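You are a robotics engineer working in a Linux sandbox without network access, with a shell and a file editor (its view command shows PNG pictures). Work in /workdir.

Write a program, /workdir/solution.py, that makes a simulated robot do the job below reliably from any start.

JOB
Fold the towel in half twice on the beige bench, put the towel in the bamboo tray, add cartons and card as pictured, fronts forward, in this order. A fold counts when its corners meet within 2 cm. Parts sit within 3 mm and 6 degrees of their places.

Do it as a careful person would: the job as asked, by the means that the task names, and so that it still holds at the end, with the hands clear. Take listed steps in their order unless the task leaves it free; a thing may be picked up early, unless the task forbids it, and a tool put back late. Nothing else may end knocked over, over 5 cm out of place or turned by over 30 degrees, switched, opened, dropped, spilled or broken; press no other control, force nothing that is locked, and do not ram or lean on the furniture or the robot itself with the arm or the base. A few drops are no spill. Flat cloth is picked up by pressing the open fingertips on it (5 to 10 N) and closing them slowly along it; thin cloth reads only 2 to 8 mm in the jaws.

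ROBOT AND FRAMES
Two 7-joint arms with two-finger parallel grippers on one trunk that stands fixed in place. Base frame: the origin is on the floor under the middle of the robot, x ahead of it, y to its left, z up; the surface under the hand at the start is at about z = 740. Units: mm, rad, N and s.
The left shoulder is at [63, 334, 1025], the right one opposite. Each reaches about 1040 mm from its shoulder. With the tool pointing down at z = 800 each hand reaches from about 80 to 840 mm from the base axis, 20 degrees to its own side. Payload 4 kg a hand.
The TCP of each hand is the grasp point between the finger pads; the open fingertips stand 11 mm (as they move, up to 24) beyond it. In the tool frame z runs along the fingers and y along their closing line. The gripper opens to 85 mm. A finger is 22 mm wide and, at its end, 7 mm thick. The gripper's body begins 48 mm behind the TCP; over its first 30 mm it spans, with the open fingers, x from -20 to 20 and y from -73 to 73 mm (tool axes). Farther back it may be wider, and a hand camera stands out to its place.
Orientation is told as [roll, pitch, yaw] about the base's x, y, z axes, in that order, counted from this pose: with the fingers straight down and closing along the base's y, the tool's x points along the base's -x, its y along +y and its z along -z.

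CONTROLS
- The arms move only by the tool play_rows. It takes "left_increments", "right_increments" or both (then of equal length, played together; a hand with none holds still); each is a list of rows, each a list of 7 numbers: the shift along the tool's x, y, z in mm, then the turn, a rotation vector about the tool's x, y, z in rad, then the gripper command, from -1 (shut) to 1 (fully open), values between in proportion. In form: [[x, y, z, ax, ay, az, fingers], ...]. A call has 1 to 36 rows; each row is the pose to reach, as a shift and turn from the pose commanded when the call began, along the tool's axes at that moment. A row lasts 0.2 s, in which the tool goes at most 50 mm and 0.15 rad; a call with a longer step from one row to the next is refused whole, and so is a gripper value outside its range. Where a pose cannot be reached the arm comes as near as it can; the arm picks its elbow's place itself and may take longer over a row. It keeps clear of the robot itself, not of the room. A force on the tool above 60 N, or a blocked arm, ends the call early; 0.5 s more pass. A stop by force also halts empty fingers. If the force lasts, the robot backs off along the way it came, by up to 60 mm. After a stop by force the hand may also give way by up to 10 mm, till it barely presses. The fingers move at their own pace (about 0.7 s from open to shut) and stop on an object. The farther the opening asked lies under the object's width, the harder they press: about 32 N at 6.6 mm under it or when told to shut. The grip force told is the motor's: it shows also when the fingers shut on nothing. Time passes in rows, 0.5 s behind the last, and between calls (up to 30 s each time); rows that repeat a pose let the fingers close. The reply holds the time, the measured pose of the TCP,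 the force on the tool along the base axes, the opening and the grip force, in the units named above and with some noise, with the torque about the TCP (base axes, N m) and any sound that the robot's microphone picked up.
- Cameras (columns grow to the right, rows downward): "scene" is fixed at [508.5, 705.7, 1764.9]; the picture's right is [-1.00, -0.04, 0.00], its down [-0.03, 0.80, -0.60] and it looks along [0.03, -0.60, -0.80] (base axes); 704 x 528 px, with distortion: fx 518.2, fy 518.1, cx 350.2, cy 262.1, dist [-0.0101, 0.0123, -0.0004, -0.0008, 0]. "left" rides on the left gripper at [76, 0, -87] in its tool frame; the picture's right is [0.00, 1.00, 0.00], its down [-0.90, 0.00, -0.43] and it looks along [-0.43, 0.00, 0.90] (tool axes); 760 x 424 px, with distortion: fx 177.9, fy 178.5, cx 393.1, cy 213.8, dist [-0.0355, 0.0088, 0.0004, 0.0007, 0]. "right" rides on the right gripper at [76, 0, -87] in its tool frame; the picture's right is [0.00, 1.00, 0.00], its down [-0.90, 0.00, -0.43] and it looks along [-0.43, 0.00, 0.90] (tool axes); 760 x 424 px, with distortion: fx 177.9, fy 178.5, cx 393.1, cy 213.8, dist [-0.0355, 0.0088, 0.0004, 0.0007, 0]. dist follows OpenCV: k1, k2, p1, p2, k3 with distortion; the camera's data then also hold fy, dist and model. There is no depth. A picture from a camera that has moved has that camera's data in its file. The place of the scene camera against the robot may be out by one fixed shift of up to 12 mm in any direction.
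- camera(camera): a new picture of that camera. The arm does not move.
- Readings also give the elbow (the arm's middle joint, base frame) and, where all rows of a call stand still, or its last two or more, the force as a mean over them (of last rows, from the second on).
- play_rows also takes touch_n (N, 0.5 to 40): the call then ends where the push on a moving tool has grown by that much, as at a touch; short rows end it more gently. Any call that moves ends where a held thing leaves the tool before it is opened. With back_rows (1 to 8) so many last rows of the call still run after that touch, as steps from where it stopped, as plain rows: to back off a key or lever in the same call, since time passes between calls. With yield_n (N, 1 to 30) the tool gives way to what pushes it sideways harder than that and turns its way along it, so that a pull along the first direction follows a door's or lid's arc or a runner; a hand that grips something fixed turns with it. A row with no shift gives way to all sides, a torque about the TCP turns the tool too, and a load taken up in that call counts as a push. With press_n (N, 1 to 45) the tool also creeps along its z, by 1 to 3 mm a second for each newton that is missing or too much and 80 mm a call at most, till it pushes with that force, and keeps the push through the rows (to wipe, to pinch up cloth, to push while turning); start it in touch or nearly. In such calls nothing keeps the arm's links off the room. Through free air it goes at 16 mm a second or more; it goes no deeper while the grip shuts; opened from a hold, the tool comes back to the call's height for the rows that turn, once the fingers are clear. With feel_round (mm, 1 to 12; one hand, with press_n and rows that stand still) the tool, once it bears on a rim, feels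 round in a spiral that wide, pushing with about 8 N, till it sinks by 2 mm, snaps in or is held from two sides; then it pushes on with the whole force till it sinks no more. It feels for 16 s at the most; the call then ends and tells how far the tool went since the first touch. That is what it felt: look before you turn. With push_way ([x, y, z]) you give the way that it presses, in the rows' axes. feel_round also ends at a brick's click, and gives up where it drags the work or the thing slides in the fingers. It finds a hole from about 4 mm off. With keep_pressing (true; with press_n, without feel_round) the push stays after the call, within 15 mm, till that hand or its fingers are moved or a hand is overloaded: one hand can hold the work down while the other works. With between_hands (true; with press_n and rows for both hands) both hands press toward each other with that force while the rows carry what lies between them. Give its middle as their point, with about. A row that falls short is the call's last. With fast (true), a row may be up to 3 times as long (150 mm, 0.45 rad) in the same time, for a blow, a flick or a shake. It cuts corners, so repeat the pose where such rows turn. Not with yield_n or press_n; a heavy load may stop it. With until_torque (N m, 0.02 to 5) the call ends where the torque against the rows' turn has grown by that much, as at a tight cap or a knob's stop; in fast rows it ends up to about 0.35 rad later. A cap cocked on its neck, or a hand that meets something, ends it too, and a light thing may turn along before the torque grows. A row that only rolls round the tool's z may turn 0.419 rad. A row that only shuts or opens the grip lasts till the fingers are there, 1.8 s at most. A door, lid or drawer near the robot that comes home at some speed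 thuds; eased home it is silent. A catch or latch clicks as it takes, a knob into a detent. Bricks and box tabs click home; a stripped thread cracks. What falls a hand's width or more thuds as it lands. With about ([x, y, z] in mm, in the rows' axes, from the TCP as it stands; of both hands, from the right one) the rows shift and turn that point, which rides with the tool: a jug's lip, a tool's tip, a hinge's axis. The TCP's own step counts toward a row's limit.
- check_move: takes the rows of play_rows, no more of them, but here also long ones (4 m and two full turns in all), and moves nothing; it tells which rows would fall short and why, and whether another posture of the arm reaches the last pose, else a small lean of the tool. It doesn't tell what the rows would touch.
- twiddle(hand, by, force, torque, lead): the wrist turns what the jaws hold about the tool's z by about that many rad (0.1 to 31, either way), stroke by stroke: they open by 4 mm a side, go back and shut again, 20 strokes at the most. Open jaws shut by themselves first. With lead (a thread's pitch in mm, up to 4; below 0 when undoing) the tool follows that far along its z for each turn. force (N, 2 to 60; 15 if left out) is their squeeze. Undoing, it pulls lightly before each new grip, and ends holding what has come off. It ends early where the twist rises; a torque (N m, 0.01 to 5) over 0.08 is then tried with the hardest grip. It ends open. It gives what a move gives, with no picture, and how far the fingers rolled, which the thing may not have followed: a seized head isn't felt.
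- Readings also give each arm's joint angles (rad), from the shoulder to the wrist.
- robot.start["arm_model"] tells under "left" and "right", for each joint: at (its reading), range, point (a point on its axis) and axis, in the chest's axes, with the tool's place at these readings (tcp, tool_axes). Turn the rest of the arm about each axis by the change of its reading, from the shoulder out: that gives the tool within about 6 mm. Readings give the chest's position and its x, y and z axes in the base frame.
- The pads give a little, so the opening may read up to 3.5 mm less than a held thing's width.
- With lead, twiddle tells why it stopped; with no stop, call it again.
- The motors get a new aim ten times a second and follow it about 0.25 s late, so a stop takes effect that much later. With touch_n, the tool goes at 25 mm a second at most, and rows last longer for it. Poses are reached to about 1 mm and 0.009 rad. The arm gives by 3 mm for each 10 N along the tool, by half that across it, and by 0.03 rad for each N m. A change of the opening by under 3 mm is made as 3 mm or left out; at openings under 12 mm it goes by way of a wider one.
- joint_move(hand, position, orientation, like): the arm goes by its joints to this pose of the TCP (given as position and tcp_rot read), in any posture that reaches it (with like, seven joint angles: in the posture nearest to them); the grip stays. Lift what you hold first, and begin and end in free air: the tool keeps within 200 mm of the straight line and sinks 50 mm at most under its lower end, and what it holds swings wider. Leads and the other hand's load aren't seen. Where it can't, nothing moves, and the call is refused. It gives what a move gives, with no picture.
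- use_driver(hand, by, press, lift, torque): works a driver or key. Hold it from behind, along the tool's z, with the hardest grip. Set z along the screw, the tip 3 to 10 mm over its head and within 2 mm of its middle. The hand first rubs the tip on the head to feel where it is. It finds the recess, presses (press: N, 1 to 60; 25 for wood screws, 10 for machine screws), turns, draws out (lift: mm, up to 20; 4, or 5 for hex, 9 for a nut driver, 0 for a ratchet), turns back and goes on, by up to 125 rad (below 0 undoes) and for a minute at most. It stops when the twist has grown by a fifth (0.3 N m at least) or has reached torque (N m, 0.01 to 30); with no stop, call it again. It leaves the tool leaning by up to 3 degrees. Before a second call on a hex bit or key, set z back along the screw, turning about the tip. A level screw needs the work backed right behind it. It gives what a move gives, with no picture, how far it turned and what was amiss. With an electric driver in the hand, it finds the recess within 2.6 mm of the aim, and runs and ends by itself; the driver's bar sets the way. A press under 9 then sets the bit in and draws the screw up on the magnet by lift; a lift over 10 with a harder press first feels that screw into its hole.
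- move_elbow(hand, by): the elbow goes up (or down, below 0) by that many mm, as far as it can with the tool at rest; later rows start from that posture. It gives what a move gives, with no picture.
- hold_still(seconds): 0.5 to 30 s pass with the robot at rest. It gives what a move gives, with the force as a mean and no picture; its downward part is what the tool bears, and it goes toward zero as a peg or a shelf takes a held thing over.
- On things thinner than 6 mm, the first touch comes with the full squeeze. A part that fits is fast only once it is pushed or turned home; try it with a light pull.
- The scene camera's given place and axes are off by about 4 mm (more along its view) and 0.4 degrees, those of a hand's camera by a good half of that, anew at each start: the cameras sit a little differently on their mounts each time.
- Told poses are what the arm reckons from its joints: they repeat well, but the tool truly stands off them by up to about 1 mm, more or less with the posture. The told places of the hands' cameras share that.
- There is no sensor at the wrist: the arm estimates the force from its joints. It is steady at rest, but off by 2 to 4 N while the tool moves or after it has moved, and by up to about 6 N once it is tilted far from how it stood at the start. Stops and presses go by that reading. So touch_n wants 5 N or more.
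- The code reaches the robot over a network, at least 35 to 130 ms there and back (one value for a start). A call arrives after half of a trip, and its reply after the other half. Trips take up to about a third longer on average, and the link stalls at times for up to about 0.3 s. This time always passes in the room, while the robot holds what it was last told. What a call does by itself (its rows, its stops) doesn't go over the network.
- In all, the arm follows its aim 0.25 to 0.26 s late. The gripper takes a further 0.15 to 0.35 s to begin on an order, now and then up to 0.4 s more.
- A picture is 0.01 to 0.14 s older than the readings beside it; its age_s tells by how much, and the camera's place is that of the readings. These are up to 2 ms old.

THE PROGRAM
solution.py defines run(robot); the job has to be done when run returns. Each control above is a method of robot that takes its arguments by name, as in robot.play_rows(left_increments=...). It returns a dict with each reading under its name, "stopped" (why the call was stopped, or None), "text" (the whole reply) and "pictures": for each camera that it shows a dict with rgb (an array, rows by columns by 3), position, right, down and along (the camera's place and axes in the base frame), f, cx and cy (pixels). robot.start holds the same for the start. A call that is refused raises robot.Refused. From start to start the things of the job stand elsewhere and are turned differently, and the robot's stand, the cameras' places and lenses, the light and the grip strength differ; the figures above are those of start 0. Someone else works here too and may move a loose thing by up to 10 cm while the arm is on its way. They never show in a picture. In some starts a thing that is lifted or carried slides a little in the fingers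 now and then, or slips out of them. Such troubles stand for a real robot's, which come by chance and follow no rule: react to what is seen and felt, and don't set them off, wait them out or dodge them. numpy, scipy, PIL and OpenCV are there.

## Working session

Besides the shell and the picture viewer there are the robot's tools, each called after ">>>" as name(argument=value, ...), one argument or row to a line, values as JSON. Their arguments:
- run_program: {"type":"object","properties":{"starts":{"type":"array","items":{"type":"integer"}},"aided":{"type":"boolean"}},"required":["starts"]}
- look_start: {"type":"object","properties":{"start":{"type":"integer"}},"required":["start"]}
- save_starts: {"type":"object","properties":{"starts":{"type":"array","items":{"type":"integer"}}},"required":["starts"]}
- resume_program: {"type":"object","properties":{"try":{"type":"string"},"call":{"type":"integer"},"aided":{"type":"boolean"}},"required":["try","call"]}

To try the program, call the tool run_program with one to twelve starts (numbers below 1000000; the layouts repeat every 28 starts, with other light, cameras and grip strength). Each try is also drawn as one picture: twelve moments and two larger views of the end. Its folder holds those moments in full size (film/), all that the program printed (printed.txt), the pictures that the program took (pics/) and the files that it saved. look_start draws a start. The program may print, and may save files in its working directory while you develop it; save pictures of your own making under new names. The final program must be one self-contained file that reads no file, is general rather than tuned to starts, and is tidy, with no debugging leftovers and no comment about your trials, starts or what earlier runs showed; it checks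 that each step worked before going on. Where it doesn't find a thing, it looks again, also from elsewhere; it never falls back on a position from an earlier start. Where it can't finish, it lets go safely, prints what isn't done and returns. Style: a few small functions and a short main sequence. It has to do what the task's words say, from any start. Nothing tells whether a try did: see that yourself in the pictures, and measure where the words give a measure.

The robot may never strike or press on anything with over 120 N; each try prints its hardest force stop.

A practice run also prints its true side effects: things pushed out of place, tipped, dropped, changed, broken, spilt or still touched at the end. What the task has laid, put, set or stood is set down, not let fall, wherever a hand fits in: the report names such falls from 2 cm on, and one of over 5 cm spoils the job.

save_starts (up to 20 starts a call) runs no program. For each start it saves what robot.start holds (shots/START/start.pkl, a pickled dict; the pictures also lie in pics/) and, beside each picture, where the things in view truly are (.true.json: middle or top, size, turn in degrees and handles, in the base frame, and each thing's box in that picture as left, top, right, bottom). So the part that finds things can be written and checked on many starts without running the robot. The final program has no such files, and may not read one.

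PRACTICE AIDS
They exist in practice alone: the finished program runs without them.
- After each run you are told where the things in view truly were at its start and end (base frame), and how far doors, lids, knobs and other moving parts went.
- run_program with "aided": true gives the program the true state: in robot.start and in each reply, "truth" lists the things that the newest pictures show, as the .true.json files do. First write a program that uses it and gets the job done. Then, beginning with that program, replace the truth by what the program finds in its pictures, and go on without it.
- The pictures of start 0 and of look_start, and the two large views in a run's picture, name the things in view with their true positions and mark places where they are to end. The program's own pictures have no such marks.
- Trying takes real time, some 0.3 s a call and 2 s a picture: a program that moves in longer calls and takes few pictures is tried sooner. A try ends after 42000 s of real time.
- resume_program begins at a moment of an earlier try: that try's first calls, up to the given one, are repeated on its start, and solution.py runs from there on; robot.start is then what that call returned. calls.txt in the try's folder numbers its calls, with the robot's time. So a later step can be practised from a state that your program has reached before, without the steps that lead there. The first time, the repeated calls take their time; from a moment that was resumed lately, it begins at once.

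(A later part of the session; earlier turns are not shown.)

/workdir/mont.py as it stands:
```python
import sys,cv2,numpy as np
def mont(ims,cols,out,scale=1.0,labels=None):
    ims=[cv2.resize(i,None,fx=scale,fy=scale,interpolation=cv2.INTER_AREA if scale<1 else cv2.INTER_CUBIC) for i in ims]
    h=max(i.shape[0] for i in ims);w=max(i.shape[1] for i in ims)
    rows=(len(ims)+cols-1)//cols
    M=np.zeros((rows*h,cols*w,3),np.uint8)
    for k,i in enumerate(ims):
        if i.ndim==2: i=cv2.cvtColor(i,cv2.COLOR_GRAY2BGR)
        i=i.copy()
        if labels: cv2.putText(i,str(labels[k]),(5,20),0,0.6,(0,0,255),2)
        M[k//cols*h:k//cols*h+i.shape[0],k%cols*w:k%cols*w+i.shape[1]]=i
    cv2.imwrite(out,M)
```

```bash
cd /workdir; mkdir -p dev; cat > dev/lib0.py <<'E'
import numpy as np, cv2, pickle, json, time
from scipy.spatial.transform import Rotation as Rot
np.set_printoptions(precision=2, suppress=True, linewidth=200)
DOWN = np.diag([-1.0, 1.0, -1.0])
def rpy(r, p, y): return Rot.from_euler('xyz', [r, p, y]).as_matrix() @ DOWN
def ori(yaw=0.0, pitch=0.0, roll=0.0): return rpy(np.radians(roll), np.radians(pitch), np.radians(yaw))
class Bot:
    def __init__(s, robot):
        s.r = robot; s.last = robot.start; s.cmd = {}; s.g = {}; s.shots = []
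        for h in ('left', 'right'):
            s.sync(h); s.g[h] = min(85., s.last[h + '_gripper_width'])
    def meas(s, h): return np.array(s.last[h + '_position']), rpy(*s.last[h + '_tcp_rot'])
    def sync(s, h): s.cmd[h] = s.meas(h)
    def show(s, tag='', hands=('left','right')):
        L = s.last
        for h in hands:
            print(f"[{L['clock']:.1f}] {tag} {h[0]} p={np.array(L[h+'_position'])} cmd={s.cmd[h][0]} r={np.degrees(L[h+'_tcp_rot'])} F={L[h+'_ft_force']} w={L[h+'_gripper_width']} ff={L[h+'_finger_force']} stop={L['stopped']}")
    def play(s, paths, **kw):
        n = max(len(v) for v in paths.values())
        paths = {h: v + [v[-1]] * (n - len(v)) for h, v in paths.items()}
        for a in range(0, n, 36):
            args = {}
            for h, v in paths.items():
                p0, R0 = s.cmd[h]
                args[h + '_increments'] = [[*map(float, R0.T @ (p - p0)), *map(float, Rot.from_matrix(R0.T @ R).as_rotvec()), float(np.clip(g / 42.5 - 1, -1, 1))] for p, R, g in v[a:a + 36]]
            s.last = s.r.play_rows(**args, **kw)
            for h, v in paths.items():
                p, R, g = v[a:a + 36][-1]
                s.cmd[h] = (p, R); s.g[h] = g
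            if s.last['stopped'] or 'press_n' in kw:
                for h in paths: s.sync(h)
                if s.last['stopped']: break
        return s.last
    def line(s, h, p=None, R=None, g=None, step=45., turn=0.14, n=None, frm=None):
        p0, R0, g0 = frm or (*s.cmd[h], s.g[h])
        p = p0 if p is None else np.array(p, float); R = R0 if R is None else R; g = g0 if g is None else g
        v = Rot.from_matrix(R0.T @ R).as_rotvec()
        n = n or max(1, int(np.ceil(max(np.linalg.norm(p - p0) / step, np.linalg.norm(v) / turn))))
        return [(p0 + (p - p0) * t, R0 @ Rot.from_rotvec(v * t).as_matrix(), g) for t in np.arange(1, n + 1) / n]
    def go(s, h, p=None, R=None, g=None, step=45., hold=0, **kw):
        path = s.line(h, p, R, g, step)
        return s.play({h: path + [path[-1]] * hold}, **kw)
    def pic(s, cam, tag=''):
        r = s.r.camera(camera=cam); s.last = r
        s.shots.append(dict(tag=tag, cam=cam, pic=r['pictures'][cam], truth=r.get('truth'), rd={k: v for k, v in r.items() if k not in ('pictures', 'truth', 'text')}))
        return r
    def save(s): pickle.dump(s.shots, open('shots.pkl', 'wb'))
def thing(r, name, key='centre'):
    T = r['truth']
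    if isinstance(T, dict): T = T['things']
    for t in T:
        if t['name'] == name and key in t: return t
E
cat > dev/e1.py <<'E'
def run(robot):
    b = Bot(robot)
    print(type(robot.start['truth'])); print(robot.start['truth'])
    print([a for a in dir(robot) if not a.startswith('__')])
    S = robot.start
    tray = np.array(thing(S, 'bamboo tray')['centre'])
    t=time.time()
    r = b.go('left', [400, 300, 1050]); print(r['text'], list(r), list(r['pictures']), time.time()-t)
    h = 'right'
    for tag, p, R in [('trayhi', [tray[0] + 60, tray[1], 1000], ori()),
                      ('tray', [tray[0] + 60, tray[1], 900], ori(0, 20)),
                      ('pock', [tray[0] + 150, tray[1], 810], ori(0, 0)),
                      ('slot', [tray[0] - 80, tray[1], 810], ori(0, 0)),
                      ('slot2', [tray[0] - 140, tray[1], 810], ori(0, 0)),
                      ('board', [tray[0] + 180, tray[1]+100, 900], ori(0, -40)),
                      ('up', [tray[0] + 100, tray[1], 950], ori(0, 0)),
                      ]:
        t=time.time(); b.go(h, p, R, hold=1); b.show(tag, [h]); print(time.time()-t); t=time.time(); b.pic(h, tag); print(time.time()-t)
    for nm in ('small cream carton', 'large wash carton', 'price card'):
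        c = np.array(thing(S, nm)['centre'])
        top = thing(S, nm)['foot_top_z'][1]
        for tag, p, R in [('a', [c[0] + 76, c[1], 930], ori()), ('b', [c[0], c[1], max(top + 30, 900)], ori())]:
            b.go(h, p, R, hold=1); b.show(tag, [h]); b.pic(h, nm + tag)
    print(b.last['truth'])
    b.save()
E
cat dev/lib0.py dev/e1.py > solution.py
```

```text
(no output)
```

>>> run_program(
  starts=[13],
  aided=true,
)

```text
start 13: the program ran to its end; ended at 23 s after 27 calls; force stops 0; side effects: none; picture: runs/004_start13/film.png
truly, at the start (base frame, mm): towel middle [494.0, 181.0, 743.0], its own corners [[353.0, 353.0, 745.0], [321.0, 41.0, 743.0], [638.0, 10.0, 743.0], [668.0, 322.0, 743.0]], 100% lying open; beige bench top [665.0, 70.0, 740.0], turned -90.0 degrees; bamboo tray top [423.0, -152.0, 745.0], turned -90.0 degrees; price card middle [344.0, -312.0, 776.0], turned -177.0 degrees; small cream carton middle [633.0, -309.0, 785.0], turned -91.0 degrees; large wash carton middle [457.0, -330.0, 807.0], turned 172.0 degrees; price card rest middle [344.0, -312.0, 751.0], turned -177.0 degrees; bamboo tray middle [444.0, -152.0, 755.0], turned -90.0 degrees; header card middle [665.0, -589.0, 841.0], turned 0.0 degrees; leaflet middle [884.0, -123.0, 873.0], turned -95.0 degrees
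truly, at the end (base frame, mm): towel middle [494.0, 181.0, 743.0], its own corners [[353.0, 353.0, 745.0], [321.0, 41.0, 743.0], [638.0, 10.0, 743.0], [668.0, 322.0, 743.0]], 100% lying open; beige bench top [665.0, 70.0, 740.0], turned -90.0 degrees; bamboo tray top [423.0, -152.0, 745.0], turned -90.0 degrees; price card middle [344.0, -312.0, 776.0], turned -177.0 degrees; small cream carton middle [633.0, -309.0, 785.0], turned -91.0 degrees; large wash carton middle [457.0, -330.0, 807.0], turned 172.0 degrees; price card rest middle [344.0, -312.0, 751.0], turned -177.0 degrees; bamboo tray middle [444.0, -152.0, 755.0], turned -90.0 degrees; header card middle [665.0, -589.0, 841.0], turned 0.0 degrees
0.8, -0.1] w=85.3 ff=0.0 stop=None
1.282066822052002
0.8494682312011719
[12.1] board r p=[623.5 -52.4 900.1] cmd=[624. -52. 900.] r=[  0.4  -39.76  -0.4 ] F=[1.2, 0.7, 1.0] w=85.3 ff=0.1 stop=None
2.549703598022461
1.0367693901062012
[14.1] up r p=[ 543.4 -152.   950.7] cmd=[ 544. -152.  950.] r=[ 0.4  -0.11  0.11] F=[-0.5, -1.5, 0.4] w=85.3 ff=0.1 stop=None
2.447496175765991
0.8064372539520264
[16.1] a r p=[ 708.5 -309.6  929.4] cmd=[ 709. -309.  930.] r=[0.29 0.11 0.  ] F=[0.3, -0.9, 0.7] w=85.3 ff=0.1 stop=None
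[17.5] b r p=[ 632.5 -309.4  900.2] cmd=[ 633. -309.  900.] r=[ 0.11 -0.11  0.  ] F=[0.6, -0.8, 0.7] w=85.3 ff=0.1 stop=None
[18.9] a r p=[ 532.6 -330.8  929.7] cmd=[ 533. -330.  930.] r=[ 0.11 -0.11  0.  ] F=[0.3, -1.3, 0.0] w=85.3 ff=0.0 stop=None
[20.1] b r p=[ 456.5 -330.5  904.8] cmd=[ 457. -330.  905.] r=[ 0.11 -0.11  0.  ] F=[0.5, -0.1, 0.1] w=85.3 ff=0.0 stop=None
[21.4] a r p=[ 419.4 -312.6  929.4] cmd=[ 420. -312.  930.] r=[ 0.11 -0.11  0.  ] F=[0.5, -0.4, -0.3] w=85.3 ff=0.1 stop=None
[22.6] b r p=[ 343.9 -312.3  900.2] cmd=[ 344. -312.  900.] r=[ 0.11 -0.17  0.  ] F=[0.0, -1.1, 0.9] w=85.3 ff=0.0 stop=None
[{'name': 'towel', 'centre': [494.0, 181.0, 743.0], 'corners': [[321.0, 41.0, 743.0], [638.0, 10.0, 743.0], [668.0, 322.0, 743.0], [353.0, 353.0, 745.0]], 'top_z': 747.0, 'own_corners': [[353.0, 353.0, 745.0], [321.0, 41.0, 743.0], [638.0, 10.0, 743.0], [668.0, 322.0, 743.0]], 'lies_open': 1.0}, {'name': 'beige bench', 'top': [665.0, 70.0, 740.0], 'size': [900.0, 820.0], 'yaw': -90.0}, {'name': 'bamboo tray', 'top': [423.0, -152.0, 745.0], 'size': [200.0, 200.0], 'yaw': -90.0}, {'name': 'price card', 'centre': [344.0, -312.0, 776.0], 'size': [70.0, 3.0, 62.0], 'yaw': -177.0, 'tilt': 0, 'foot_top_z': [745.0, 807.0]}, {'name': 'small cream carton', 'centre': [633.0, -309.0, 785.0], 'size': [66.0, 40.0, 90.0], 'yaw': -91.0, 'tilt': 0, 'foot_top_z': [740.0, 830.0]}, {'name': 'large wash carton', 'centre': [457.0, -330.0, 807.0], 'size': [44.0, 44.0, 135.0], 'yaw': 172.0, 'tilt': 0, 'foot_top_z': [740.0, 875.0]}, {'name': 'price card rest', 'centre': [344.0, -312.0, 751.0], 'size': [90.0, 40.0, 22.0], 'yaw': -177.0, 'tilt': 0, 'foot_top_z': [740.0, 762.0]}, {'name': 'bamboo tray', 'centre': [444.0, -152.0, 755.0], 'size': [212.0, 297.0, 30.0], 'yaw': -90.0, 'tilt':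 0, 'foot_top_z': [740.0, 770.0]}, {'name': 'header card', 'centre': [665.0, -589.0, 841.0], 'size': [200.0, 4.0, 190.0], 'yaw': 0.0, 'tilt': 1, 'foot_top_z': [746.0, 936.0]}]
```

```bash
cd /workdir; ls -R runs/004_start13 | head -60; head -c 3500 runs/004_start13/printed.txt | tail -c 2300; cat runs/004_start13/calls.txt | head; python3 -c "
from mont import *
import pickle
S=pickle.load(open('runs/004_start13/shots.pkl','rb'))
mont([s['pic']['rgb'][...,::-1] for s in S[:6]],2,'v/a.png',1.3,[s['tag'] for s in S[:6]])
mont([s['pic']['rgb'][...,::-1] for s in S[7:]],2,'v/b.png',1.3,[s['tag'] for s in S[7:]])
"
```

```text
runs/004_start13:
calls.txt
film
film.png
pics
printed.txt
shots.pkl
solution.py

runs/004_start13/film:
00_0s.png
01_0s.png
02_5s.png
03_5s.png
04_12s.png
05_12s.png
06_18s.png
07_18s.png
08_23s.png
09_23s.png
10_23s.png
11_23s.png

runs/004_start13/pics:
000_left.json
000_left.png
000_right.json
000_right.png
000_scene.json
000_scene.png
003_right.json
003_right.png
006_right.json
006_right.png
008_right.json
008_right.png
010_right.json
010_right.png
012_right.json
012_right.png
015_right.json
015_right.png
017_right.json
017_right.png
019_right.json
019_right.png
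022_right.json
022_right.png
024_right.json
024_right.png
026_right.json
026_right.png
028_right.json
028_right.png
031_right.json
031_right.png
ot_top_z': [740.0, 770.0]}, {'name': 'header card', 'centre': [665.0, -589.0, 841.0], 'size': [200.0, 4.0, 190.0], 'yaw': 0.0, 'tilt': 1, 'foot_top_z': [746.0, 936.0]}, {'name': 'leaflet', 'centre': [884.0, -123.0, 873.0], 'size': [420.0, 193.0, 265.0], 'yaw': -95.0, 'tilt': 0, 'foot_top_z': [740.0, 1005.0]}]
['Refused', '_answer', '_n', 'start']
clock: 1.9
left_position: [399.2, 300.1, 1050.4]
left_tcp_rot: [-0.002, -0.002, 0.004]
left_ft_force: [-0.1, -0.9, -1.7]
left_wrist_torque: [0.18, 0.04, -0.14]
left_gripper_width: 85.3
left_finger_force: 0.0
left_joint angles: [-0.393, 0.119, -0.532, 1.738, 0.061, 1.3, 2.986]
left_elbow: [100.1, 353.8, 1443.1]
right_position: [454.5, -298.3, 1073.0]
right_tcp_rot: [0.0, 0.0, 0.0]
right_ft_force: [0.3, -0.2, -0.5]
right_wrist_torque: [-0.02, 0.03, -0.02]
right_gripper_width: 85.3
right_finger_force: 0.1
right_joint angles: [-0.789, 0.579, -1.47, 1.511, 0.574, 1.566, 2.477]
right_elbow: [211.0, -497.0, 1380.9]
left joints allow a turn about the tool's z of: [0.0, -6.109]
chest position: [0.0, -0.1, 1024.8]
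chest axes: [[1.0, 0.0001, 0.0], [-0.0001, 1.0, 0.0], [0.0, 0.0, 1.0]] ['stopped', 'text', 'clock', 'left_position', 'left_tcp_rot', 'left_ft_force', 'left_wrist_torque', 'left_gripper_width', 'left_finger_force', 'left_joint angles', 'left_elbow', 'right_position', 'right_tcp_rot', 'right_ft_force', 'right_wrist_torque', 'right_gripper_width', 'right_finger_force', 'right_joint angles', 'right_elbow', "left joints allow a turn about the tool's z of", 'chest position', 'chest axes', 'truth', 'pictures'] [] 2.4820704460144043
[3.5] trayhi r p=[ 503.7 -151.8  999.6] cmd=[ 504. -152. 1000.] r=[-0.11  0.06  0.  ] F=[-0.6, -0.6, 0.2] w=85.3 ff=0.1 stop=None
2.310598373413086
0.8697671890258789
[5.0] tray r p=[ 503.3 -152.   899.4] cmd=[ 504. -152.  900.] r=[-0.17 20.11 -0.11] F=[-0.2, -0.5, 0.1] w=85.3 ff=0.0 stop=None
1.9711132049560547
1.4746899604797363
[6.5] pock r p=[ 593.9 -152.5  810.3] cmd=[ 594. -152.  810.] r=[ 0.    0.   -0.11] F=[-0.5, 0.3, -0.5] w=85.3 ff=0.0 stop=None
1.7230656147003174
0.81036376953125
[8.5] slot r p=[ 363.5 -152.6  810.2] cmd=[ 364. -152.  810.] r=[ 0.   -0.11 -0.11] F=[-1.1, -0.7, 0.6] w=85.3 ff=0.1 stop=None
2.6251397132873535
0.7886383533477783
[9.7] slot2 r p=[ 303.9 -152.6  809.8] cmd=1 1.9 s play_rows
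2 3.5 s play_rows
3 3.5 s camera
4 5.0 s play_rows
5 5.1 s camera
6 6.5 s play_rows
7 6.5 s camera
8 8.5 s play_rows
9 8.5 s camera
10 9.7 s play_rows
```

View /workdir/v/a.png

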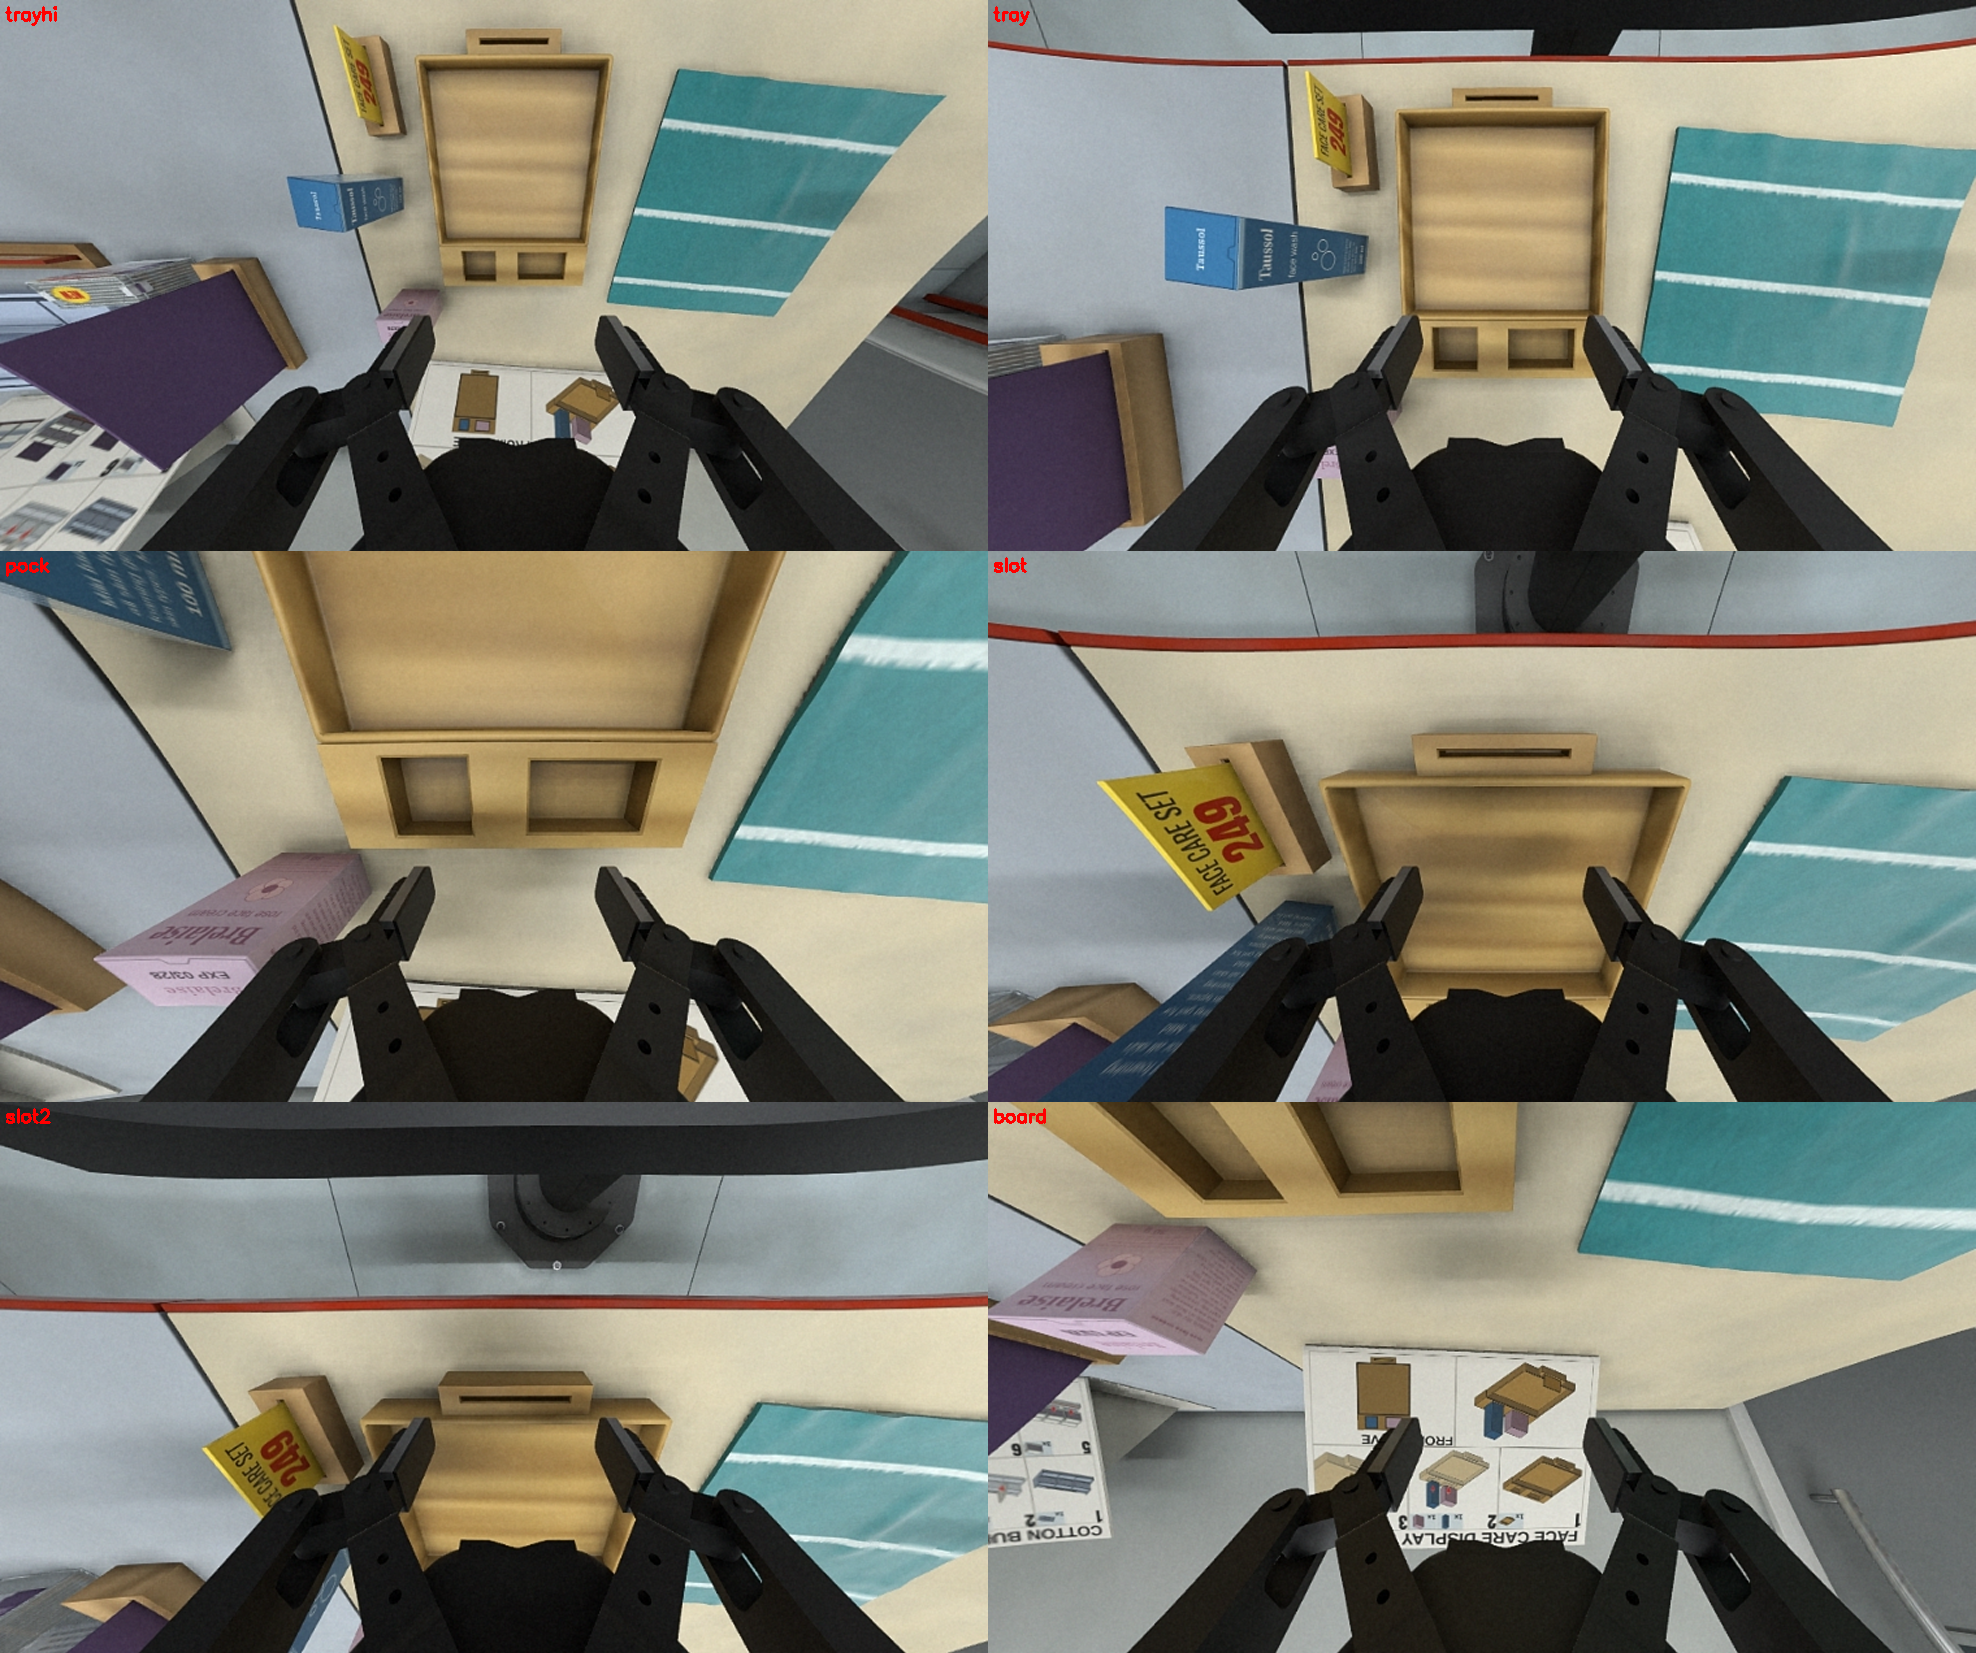

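View /workdir/v/b.png

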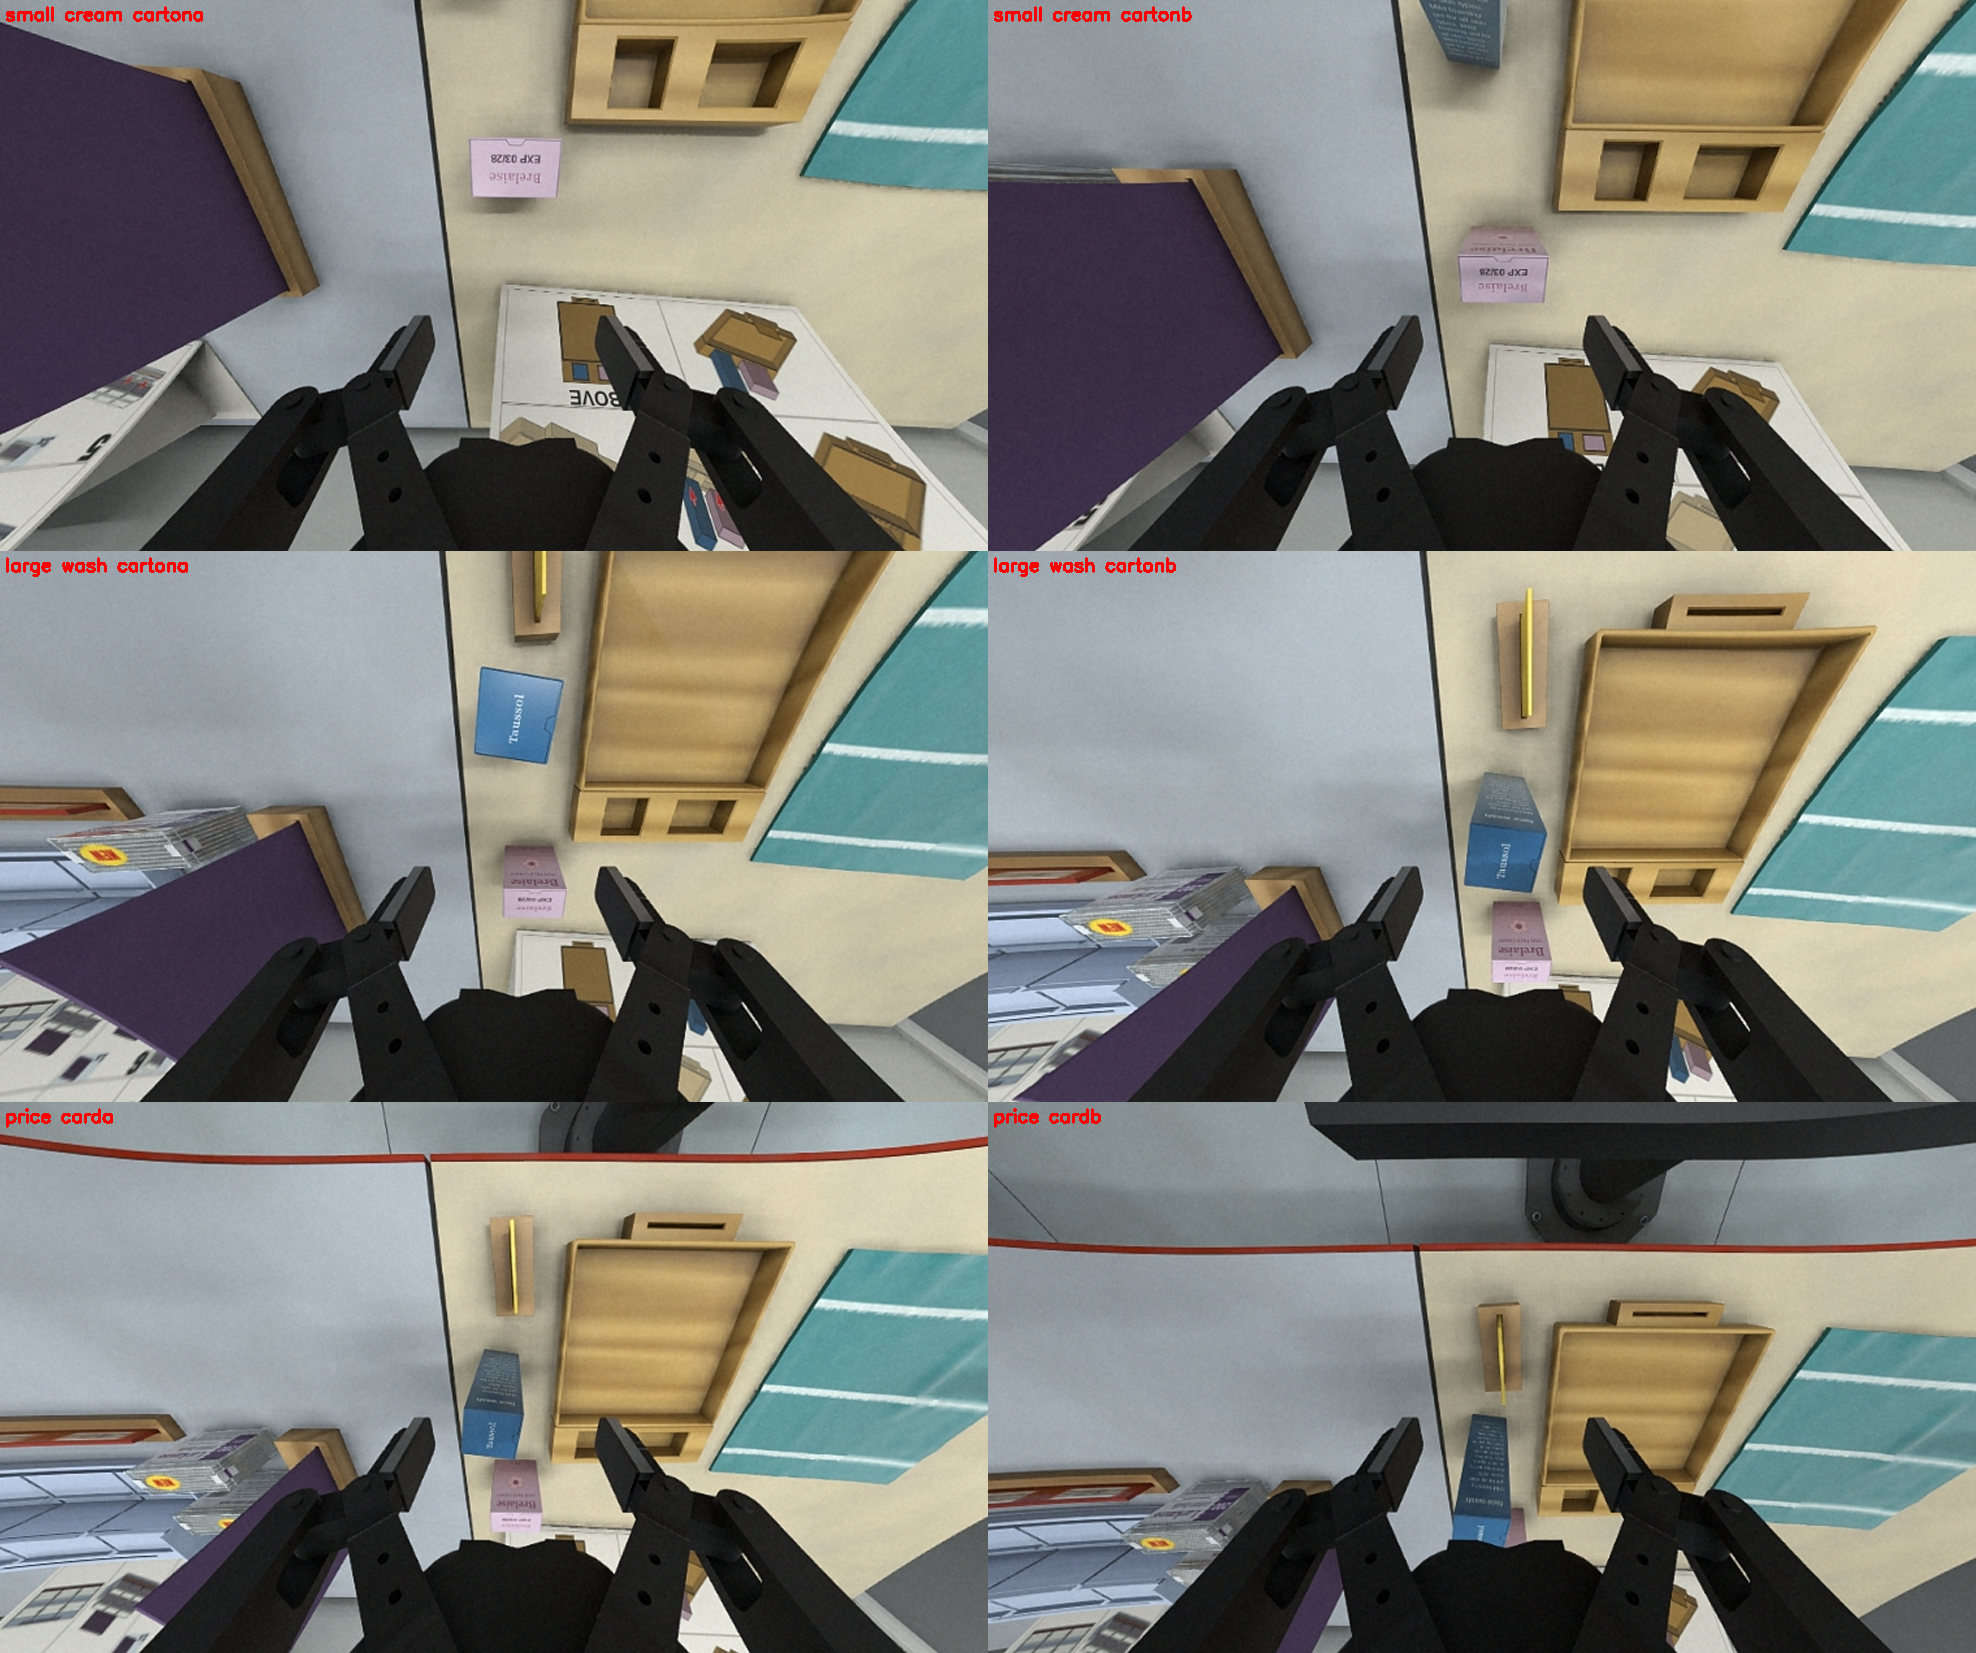

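```bash
cd /workdir; cat > dev/e2.py <<'E'
def corners(r):
    return np.array(thing(r,'towel')['own_corners'])
def run(robot):
    b = Bot(robot); S = robot.start
    C = np.array(thing(S,'towel')['corners']); c = C.mean(0)
    NL,NR,FR,FL = [C[np.argmax((C-c)[:,:2]@d)] for d in ([-1,1],[-1,-1],[1,-1],[1,1])]
    u = (FL+FR-NL-NR); u[2]=0; u/=np.linalg.norm(u); v=np.array([-u[1],u[0],0]); yaw=np.degrees(np.arctan2(u[1],u[0]))
    W=40
    P={'left':NL+u*10-v*(W/2+10),'right':NR+u*10+v*(W/2+10)}
    R=ori(yaw)
    def at(p,z): return np.array([p[0],p[1],z])
    H=('left','right')
    b.play({h:b.line(h,at(P[h],900),R,W) for h in H}); b.show('above')
    b.play({h:b.line(h,at(P[h],775),R,W) for h in H}); b.show('low')
    b.pic('left','low'); b.pic('scene','low')
    r=b.play({h:b.line(h,n=10) for h in H},press_n=7); b.show('press'); print(r['text'])
    for k in range(4):
        g0=W*(1-k/4); g1=W*(1-(k+1)/4)
        r=b.play({h:[(*b.cmd[h],g) for g in np.linspace(g0,g1,5)[1:]] for h in H},press_n=7); b.show('close')
        b.pic('left','c%d'%k)
    r=b.play({h:b.line(h,n=3) for h in H}); b.show('held')
    r=b.play({h:b.line(h,b.cmd[h][0]+[0,0,30],step=10) for h in H}); b.show('lift')
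    b.pic('left','lift'); b.pic('scene','lift'); print(corners(b.last))
    A={h:b.cmd[h][0].copy() for h in H}
    L=315-20
    def arc(h,t): return at(P[h]+u*L/2*(1-np.cos(t)),A[h][2]-25+ (L/2-15)*np.sin(t))
    for t0,t1 in ((0.2,1.57),(1.57,2.6),(2.6,3.1)):
        b.play({h:[(arc(h,t),R,0) for t in np.linspace(t0,t1,12)] for h in H}); b.show('arc')
        b.pic('left','arc'); b.pic('scene','arc'); print(corners(b.last))
    b.play({h:b.line(h,g=40,n=4) for h in H}); b.show('open')
    b.play({h:b.line(h,b.cmd[h][0]+[0,0,100],step=20) for h in H}); b.show('up')
    b.pic('left','end'); b.pic('scene','end'); print(corners(b.last)); print(thing(b.last,'towel'))
    b.save()
E
cat dev/lib0.py dev/e2.py > solution.py
cat > show.py <<'E'
import sys,pickle,glob
from mont import *
# usage: show.py run cam cols scale [x0 y0 x1 y1] [tagfilter]
run=sys.argv[1]
if run=='last': run=sorted(glob.glob('runs/*'))[-1]
elif not run.startswith('runs'): run=glob.glob('runs/%03d_*'%int(run))[0]
S=pickle.load(open(run+'/shots.pkl','rb'))
cam=sys.argv[2]; cols=int(sys.argv[3]); sc=float(sys.argv[4])
S=[s for s in S if s['cam'] in cam.split(',')]
a=sys.argv[5:]
crop=(slice(None),slice(None))
if len(a)>=4: x0,y0,x1,y1=map(int,a[:4]); crop=(slice(y0,y1),slice(x0,x1)); a=a[4:]
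if a: S=[s for s in S if any(s['tag'].startswith(t) for t in a)]
mont([s['pic']['rgb'][crop][...,::-1] for s in S],cols,'v/%s.png'%cam.split(',')[0],sc,[s['tag'] for s in S])
E
```

```text
(no output)
```

>>> run_program(
  starts=[18],
  aided=true,
)

```text
start 18: the program ran to its end; ended at 30 s after 30 calls; force stops 0; side effects: none; picture: runs/005_start18/film.png
truly, at the start (base frame, mm): towel middle [516.0, 166.0, 743.0], its own corners [[350.0, 314.0, 745.0], [367.0, 0.0, 743.0], [684.0, 20.0, 743.0], [666.0, 332.0, 743.0]], 100% lying open; beige bench top [715.0, 70.0, 740.0], turned -90.0 degrees; bamboo tray top [473.0, -152.0, 745.0], turned -90.0 degrees; price card middle [388.0, -304.0, 776.0], turned -175.0 degrees; small cream carton middle [583.0, -331.0, 785.0], turned 16.0 degrees; large wash carton middle [489.0, -342.0, 807.0], turned 11.0 degrees; bamboo tray middle [494.0, -152.0, 755.0], turned -90.0 degrees; price card rest middle [388.0, -304.0, 751.0], turned -175.0 degrees; header card middle [715.0, -589.0, 841.0], turned 0.0 degrees; leaflet middle [869.0, -140.0, 873.0], turned -104.0 degrees; card rest middle [715.0, -610.0, 755.0], turned 0.0 degrees
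truly, at the end (base frame, mm): towel middle [624.0, 173.0, 748.0], its own corners [[645.0, 327.0, 758.0], [660.0, 21.0, 757.0], [677.0, 21.0, 743.0], [658.0, 332.0, 743.0]], 47% lying open; beige bench top [715.0, 70.0, 740.0], turned -90.0 degrees; bamboo tray top [473.0, -152.0, 745.0], turned -90.0 degrees; price card middle [388.0, -304.0, 776.0], turned -175.0 degrees; small cream carton middle [583.0, -331.0, 785.0], turned 16.0 degrees; large wash carton middle [489.0, -342.0, 807.0], turned 11.0 degrees; leaflet middle [869.0, -140.0, 873.0], turned -104.0 degrees; bamboo tray middle [494.0, -152.0, 755.0], turned -90.0 degrees
d=[375.8  34.3 767.2] r=[ 0.52 -0.29  3.67] F=[-0.1, 4.2, 7.9] w=3.8 ff=30.5 stop=None
[14.9] held l p=[362.3 282.5 767.2] cmd=[362.3 282.5 767.2] r=[-0.4  -0.29  3.32] F=[0.0, -5.5, 6.9] w=3.8 ff=30.7 stop=None
[14.9] held r p=[375.8  34.3 767.2] cmd=[375.8  34.3 767.2] r=[ 0.52 -0.29  3.67] F=[-0.3, 4.2, 7.9] w=3.8 ff=30.6 stop=None
[16.0] lift l p=[361.4 281.9 794.4] cmd=[362.3 282.5 797.2] r=[-0.4  -0.11  3.32] F=[0.5, -5.3, -0.4] w=3.8 ff=31.0 stop=None
[16.0] lift r p=[374.7  33.8 794.2] cmd=[375.8  34.3 797.2] r=[ 0.4  -0.11  3.67] F=[0.2, 4.0, 1.9] w=3.8 ff=30.5 stop=None
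[[352. 289. 757.]
 [366.  25. 758.]
 [677.  16. 743.]
 [660. 332. 743.]]
[19.1] arc l p=[508.5 290.2 900.4] cmd=[508.9  293.48 904.7 ] r=[0.11 0.29 3.44] F=[-0.1, -6.9, -1.0] w=3.8 ff=31.0 stop=None
[19.1] arc r p=[520.4  41.4 899.9] cmd=[522.3   39.38 904.7 ] r=[-0.11  0.52  3.5 ] F=[-0.5, 6.6, 1.2] w=3.8 ff=31.0 stop=None
[[499. 297. 863.]
 [511.  33. 864.]
 [676.  17. 743.]
 [659. 331. 743.]]
[22.2] arc l p=[633.9 297.6 836.3] cmd=[635.18 301.07 840.5 ] r=[0.11 0.29 3.32] F=[0.3, -7.1, -0.6] w=3.8 ff=30.6 stop=None
[22.2] arc r p=[645.7  48.1 835.7] cmd=[648.58  46.96 840.5 ] r=[-0.11  0.46  3.61] F=[0.7, 7.2, 1.9] w=3.8 ff=30.5 stop=None
[[625. 304. 800.]
 [637.  40. 799.]
 [676.  17. 743.]
 [660. 331. 743.]]
[25.2] arc l p=[655.1 298.6 775.2] cmd=[656.12 302.32 777.71] r=[0.   0.17 3.32] F=[0.0, -6.9, 3.4] w=3.8 ff=30.5 stop=None
[25.2] arc r p=[667.   49.6 774.8] cmd=[669.53  48.22 777.71] r=[0.   0.4  3.61] F=[-0.3, 6.6, 3.2] w=3.8 ff=30.6 stop=None
[[641. 309. 749.]
 [657.  38. 749.]
 [677.  17. 743.]
 [658. 332. 743.]]
[28.2] open l p=[655.5 296.5 776.5] cmd=[656.12 302.32 777.71] r=[0.   0.17 3.32] F=[-0.3, -0.2, 0.3] w=40.0 ff=0.0 stop=None
[28.2] open r p=[666.3  51.3 776.6] cmd=[669.53  48.22 777.71] r=[0.   0.4  3.61] F=[0.1, -1.2, 1.7] w=40.0 ff=0.0 stop=None
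[29.8] up l p=[655.6 304.8 873.5] cmd=[656.12 302.32 877.71] r=[0.52 0.11 3.38] F=[-0.4, 0.8, -1.0] w=40.0 ff=0.1 stop=None
[29.8] up r p=[670.   43.9 873.7] cmd=[669.53  48.22 877.71] r=[-0.4   0.29  3.21] F=[0.8, -0.8, 1.3] w=40.0 ff=0.0 stop=None
[[645. 327. 758.]
 [660.  21. 757.]
 [677.  21. 743.]
 [658. 332. 743.]]
{'name': 'towel', 'centre': [624.0, 173.0, 748.0], 'corners': [[540.0, 327.0, 744.0], [560.0, 9.0, 743.0], [698.0, 22.0, 743.0], [683.0, 332.0, 754.0]], 'top_z': 762.0, 'own_corners': [[645.0, 327.0, 758.0], [660.0, 21.0, 757.0], [677.0, 21.0, 743.0], [658.0, 332.0, 743.0]], 'lies_open': 0.47}
```

```bash
cd /workdir; grep -v '^left\|^right\|^chest' runs/005_start18/printed.txt | head -30; python3 show.py last scene 3 2.0 100 130 420 400; python3 show.py last left 3 1.6 200 100 600 350
```

```text
[2.5] above l p=[361.1 285.  900. ] cmd=[361.78 284.65 900.  ] r=[0.06 0.   3.44] F=[-0.2, 0.1, 0.2] w=39.7 ff=0.1 stop=None
[2.5] above r p=[375.7  30.4 899.4] cmd=[375.18  30.55 900.  ] r=[ 0.11 -0.17  3.32] F=[0.6, -0.9, 0.9] w=40.0 ff=0.1 stop=None
[3.7] low l p=[361.8 284.9 774.4] cmd=[361.78 284.65 775.  ] r=[0.06 0.06 3.44] F=[0.6, 0.6, -0.2] w=39.7 ff=0.0 stop=None
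[3.7] low r p=[375.6  30.7 774.5] cmd=[375.18  30.55 775.  ] r=[-0.11  0.11  3.27] F=[0.3, 0.6, 1.8] w=40.0 ff=0.0 stop=None
[6.3] press l p=[361.8 284.8 765.9] cmd=[361.8 284.8 765.9] r=[ 0.11 -0.11  3.32] F=[-0.8, -0.5, 6.8] w=39.7 ff=0.0 stop=None
[6.3] press r p=[375.7  30.9 765.8] cmd=[375.7  30.9 765.8] r=[ 0.   -0.11  3.32] F=[0.6, -1.3, 6.1] w=40.3 ff=0.3 stop=None
clock: 6.3
[7.9] close l p=[362.1 284.  766.9] cmd=[362.1 284.  766.9] r=[-0.29 -0.29  3.61] F=[0.7, -1.3, 7.5] w=29.4 ff=0.8 stop=None
[7.9] close r p=[375.9  32.3 766.8] cmd=[375.9  32.3 766.8] r=[ 0.29 -0.11  3.61] F=[-0.2, 0.7, 8.3] w=30.1 ff=2.3 stop=None
[9.5] close l p=[362.1 283.8 767.3] cmd=[362.1 283.8 767.3] r=[ 0.   -0.29  3.32] F=[0.2, -1.0, 8.7] w=19.5 ff=2.5 stop=None
[9.5] close r p=[376.   32.8 767.3] cmd=[376.   32.8 767.3] r=[ 0.23 -0.29  3.61] F=[0.6, 1.5, 8.3] w=19.5 ff=1.7 stop=None
[11.3] close l p=[362.  283.3 767.4] cmd=[362.  283.3 767.4] r=[-0.17 -0.29  3.32] F=[0.5, -2.3, 8.4] w=9.6 ff=1.7 stop=None
[11.3] close r p=[375.5  32.7 767.6] cmd=[375.5  32.7 767.6] r=[ 0.11 -0.4   3.5 ] F=[-0.6, 1.5, 7.5] w=9.6 ff=1.7 stop=None
[13.7] close l p=[362.3 282.5 767.2] cmd=[362.3 282.5 767.2] r=[-0.4  -0.29  3.32] F=[-0.1, -5.6, 6.8] w=3.8 ff=30.9 stop=None
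[13.7] close r p=[375.8  34.3 767.2] cmd=[375.8  34.3 767.2] r=[ 0.52 -0.29  3.67] F=[-0.1, 4.2, 7.9] w=3.8 ff=30.5 stop=None
[14.9] held l p=[362.3 282.5 767.2] cmd=[362.3 282.5 767.2] r=[-0.4  -0.29  3.32] F=[0.0, -5.5, 6.9] w=3.8 ff=30.7 stop=None
[14.9] held r p=[375.8  34.3 767.2] cmd=[375.8  34.3 767.2] r=[ 0.52 -0.29  3.67] F=[-0.3, 4.2, 7.9] w=3.8 ff=30.6 stop=None
[16.0] lift l p=[361.4 281.9 794.4] cmd=[362.3 282.5 797.2] r=[-0.4  -0.11  3.32] F=[0.5, -5.3, -0.4] w=3.8 ff=31.0 stop=None
[16.0] lift r p=[374.7  33.8 794.2] cmd=[375.8  34.3 797.2] r=[ 0.4  -0.11  3.67] F=[0.2, 4.0, 1.9] w=3.8 ff=30.5 stop=None
[[352. 289. 757.]
 [366.  25. 758.]
 [677.  16. 743.]
 [660. 332. 743.]]
[19.1] arc l p=[508.5 290.2 900.4] cmd=[508.9  293.48 904.7 ] r=[0.11 0.29 3.44] F=[-0.1, -6.9, -1.0] w=3.8 ff=31.0 stop=None
[19.1] arc r p=[520.4  41.4 899.9] cmd=[522.3   39.38 904.7 ] r=[-0.11  0.52  3.5 ] F=[-0.5, 6.6, 1.2] w=3.8 ff=31.0 stop=None
[[499. 297. 863.]
 [511.  33. 864.]
 [676.  17. 743.]
 [659. 331. 743.]]
[22.2] arc l p=[633.9 297.6 836.3] cmd=[635.18 301.07 840.5 ] r=[0.11 0.29 3.32] F=[0.3, -7.1, -0.6] w=3.8 ff=30.6 stop=None
```

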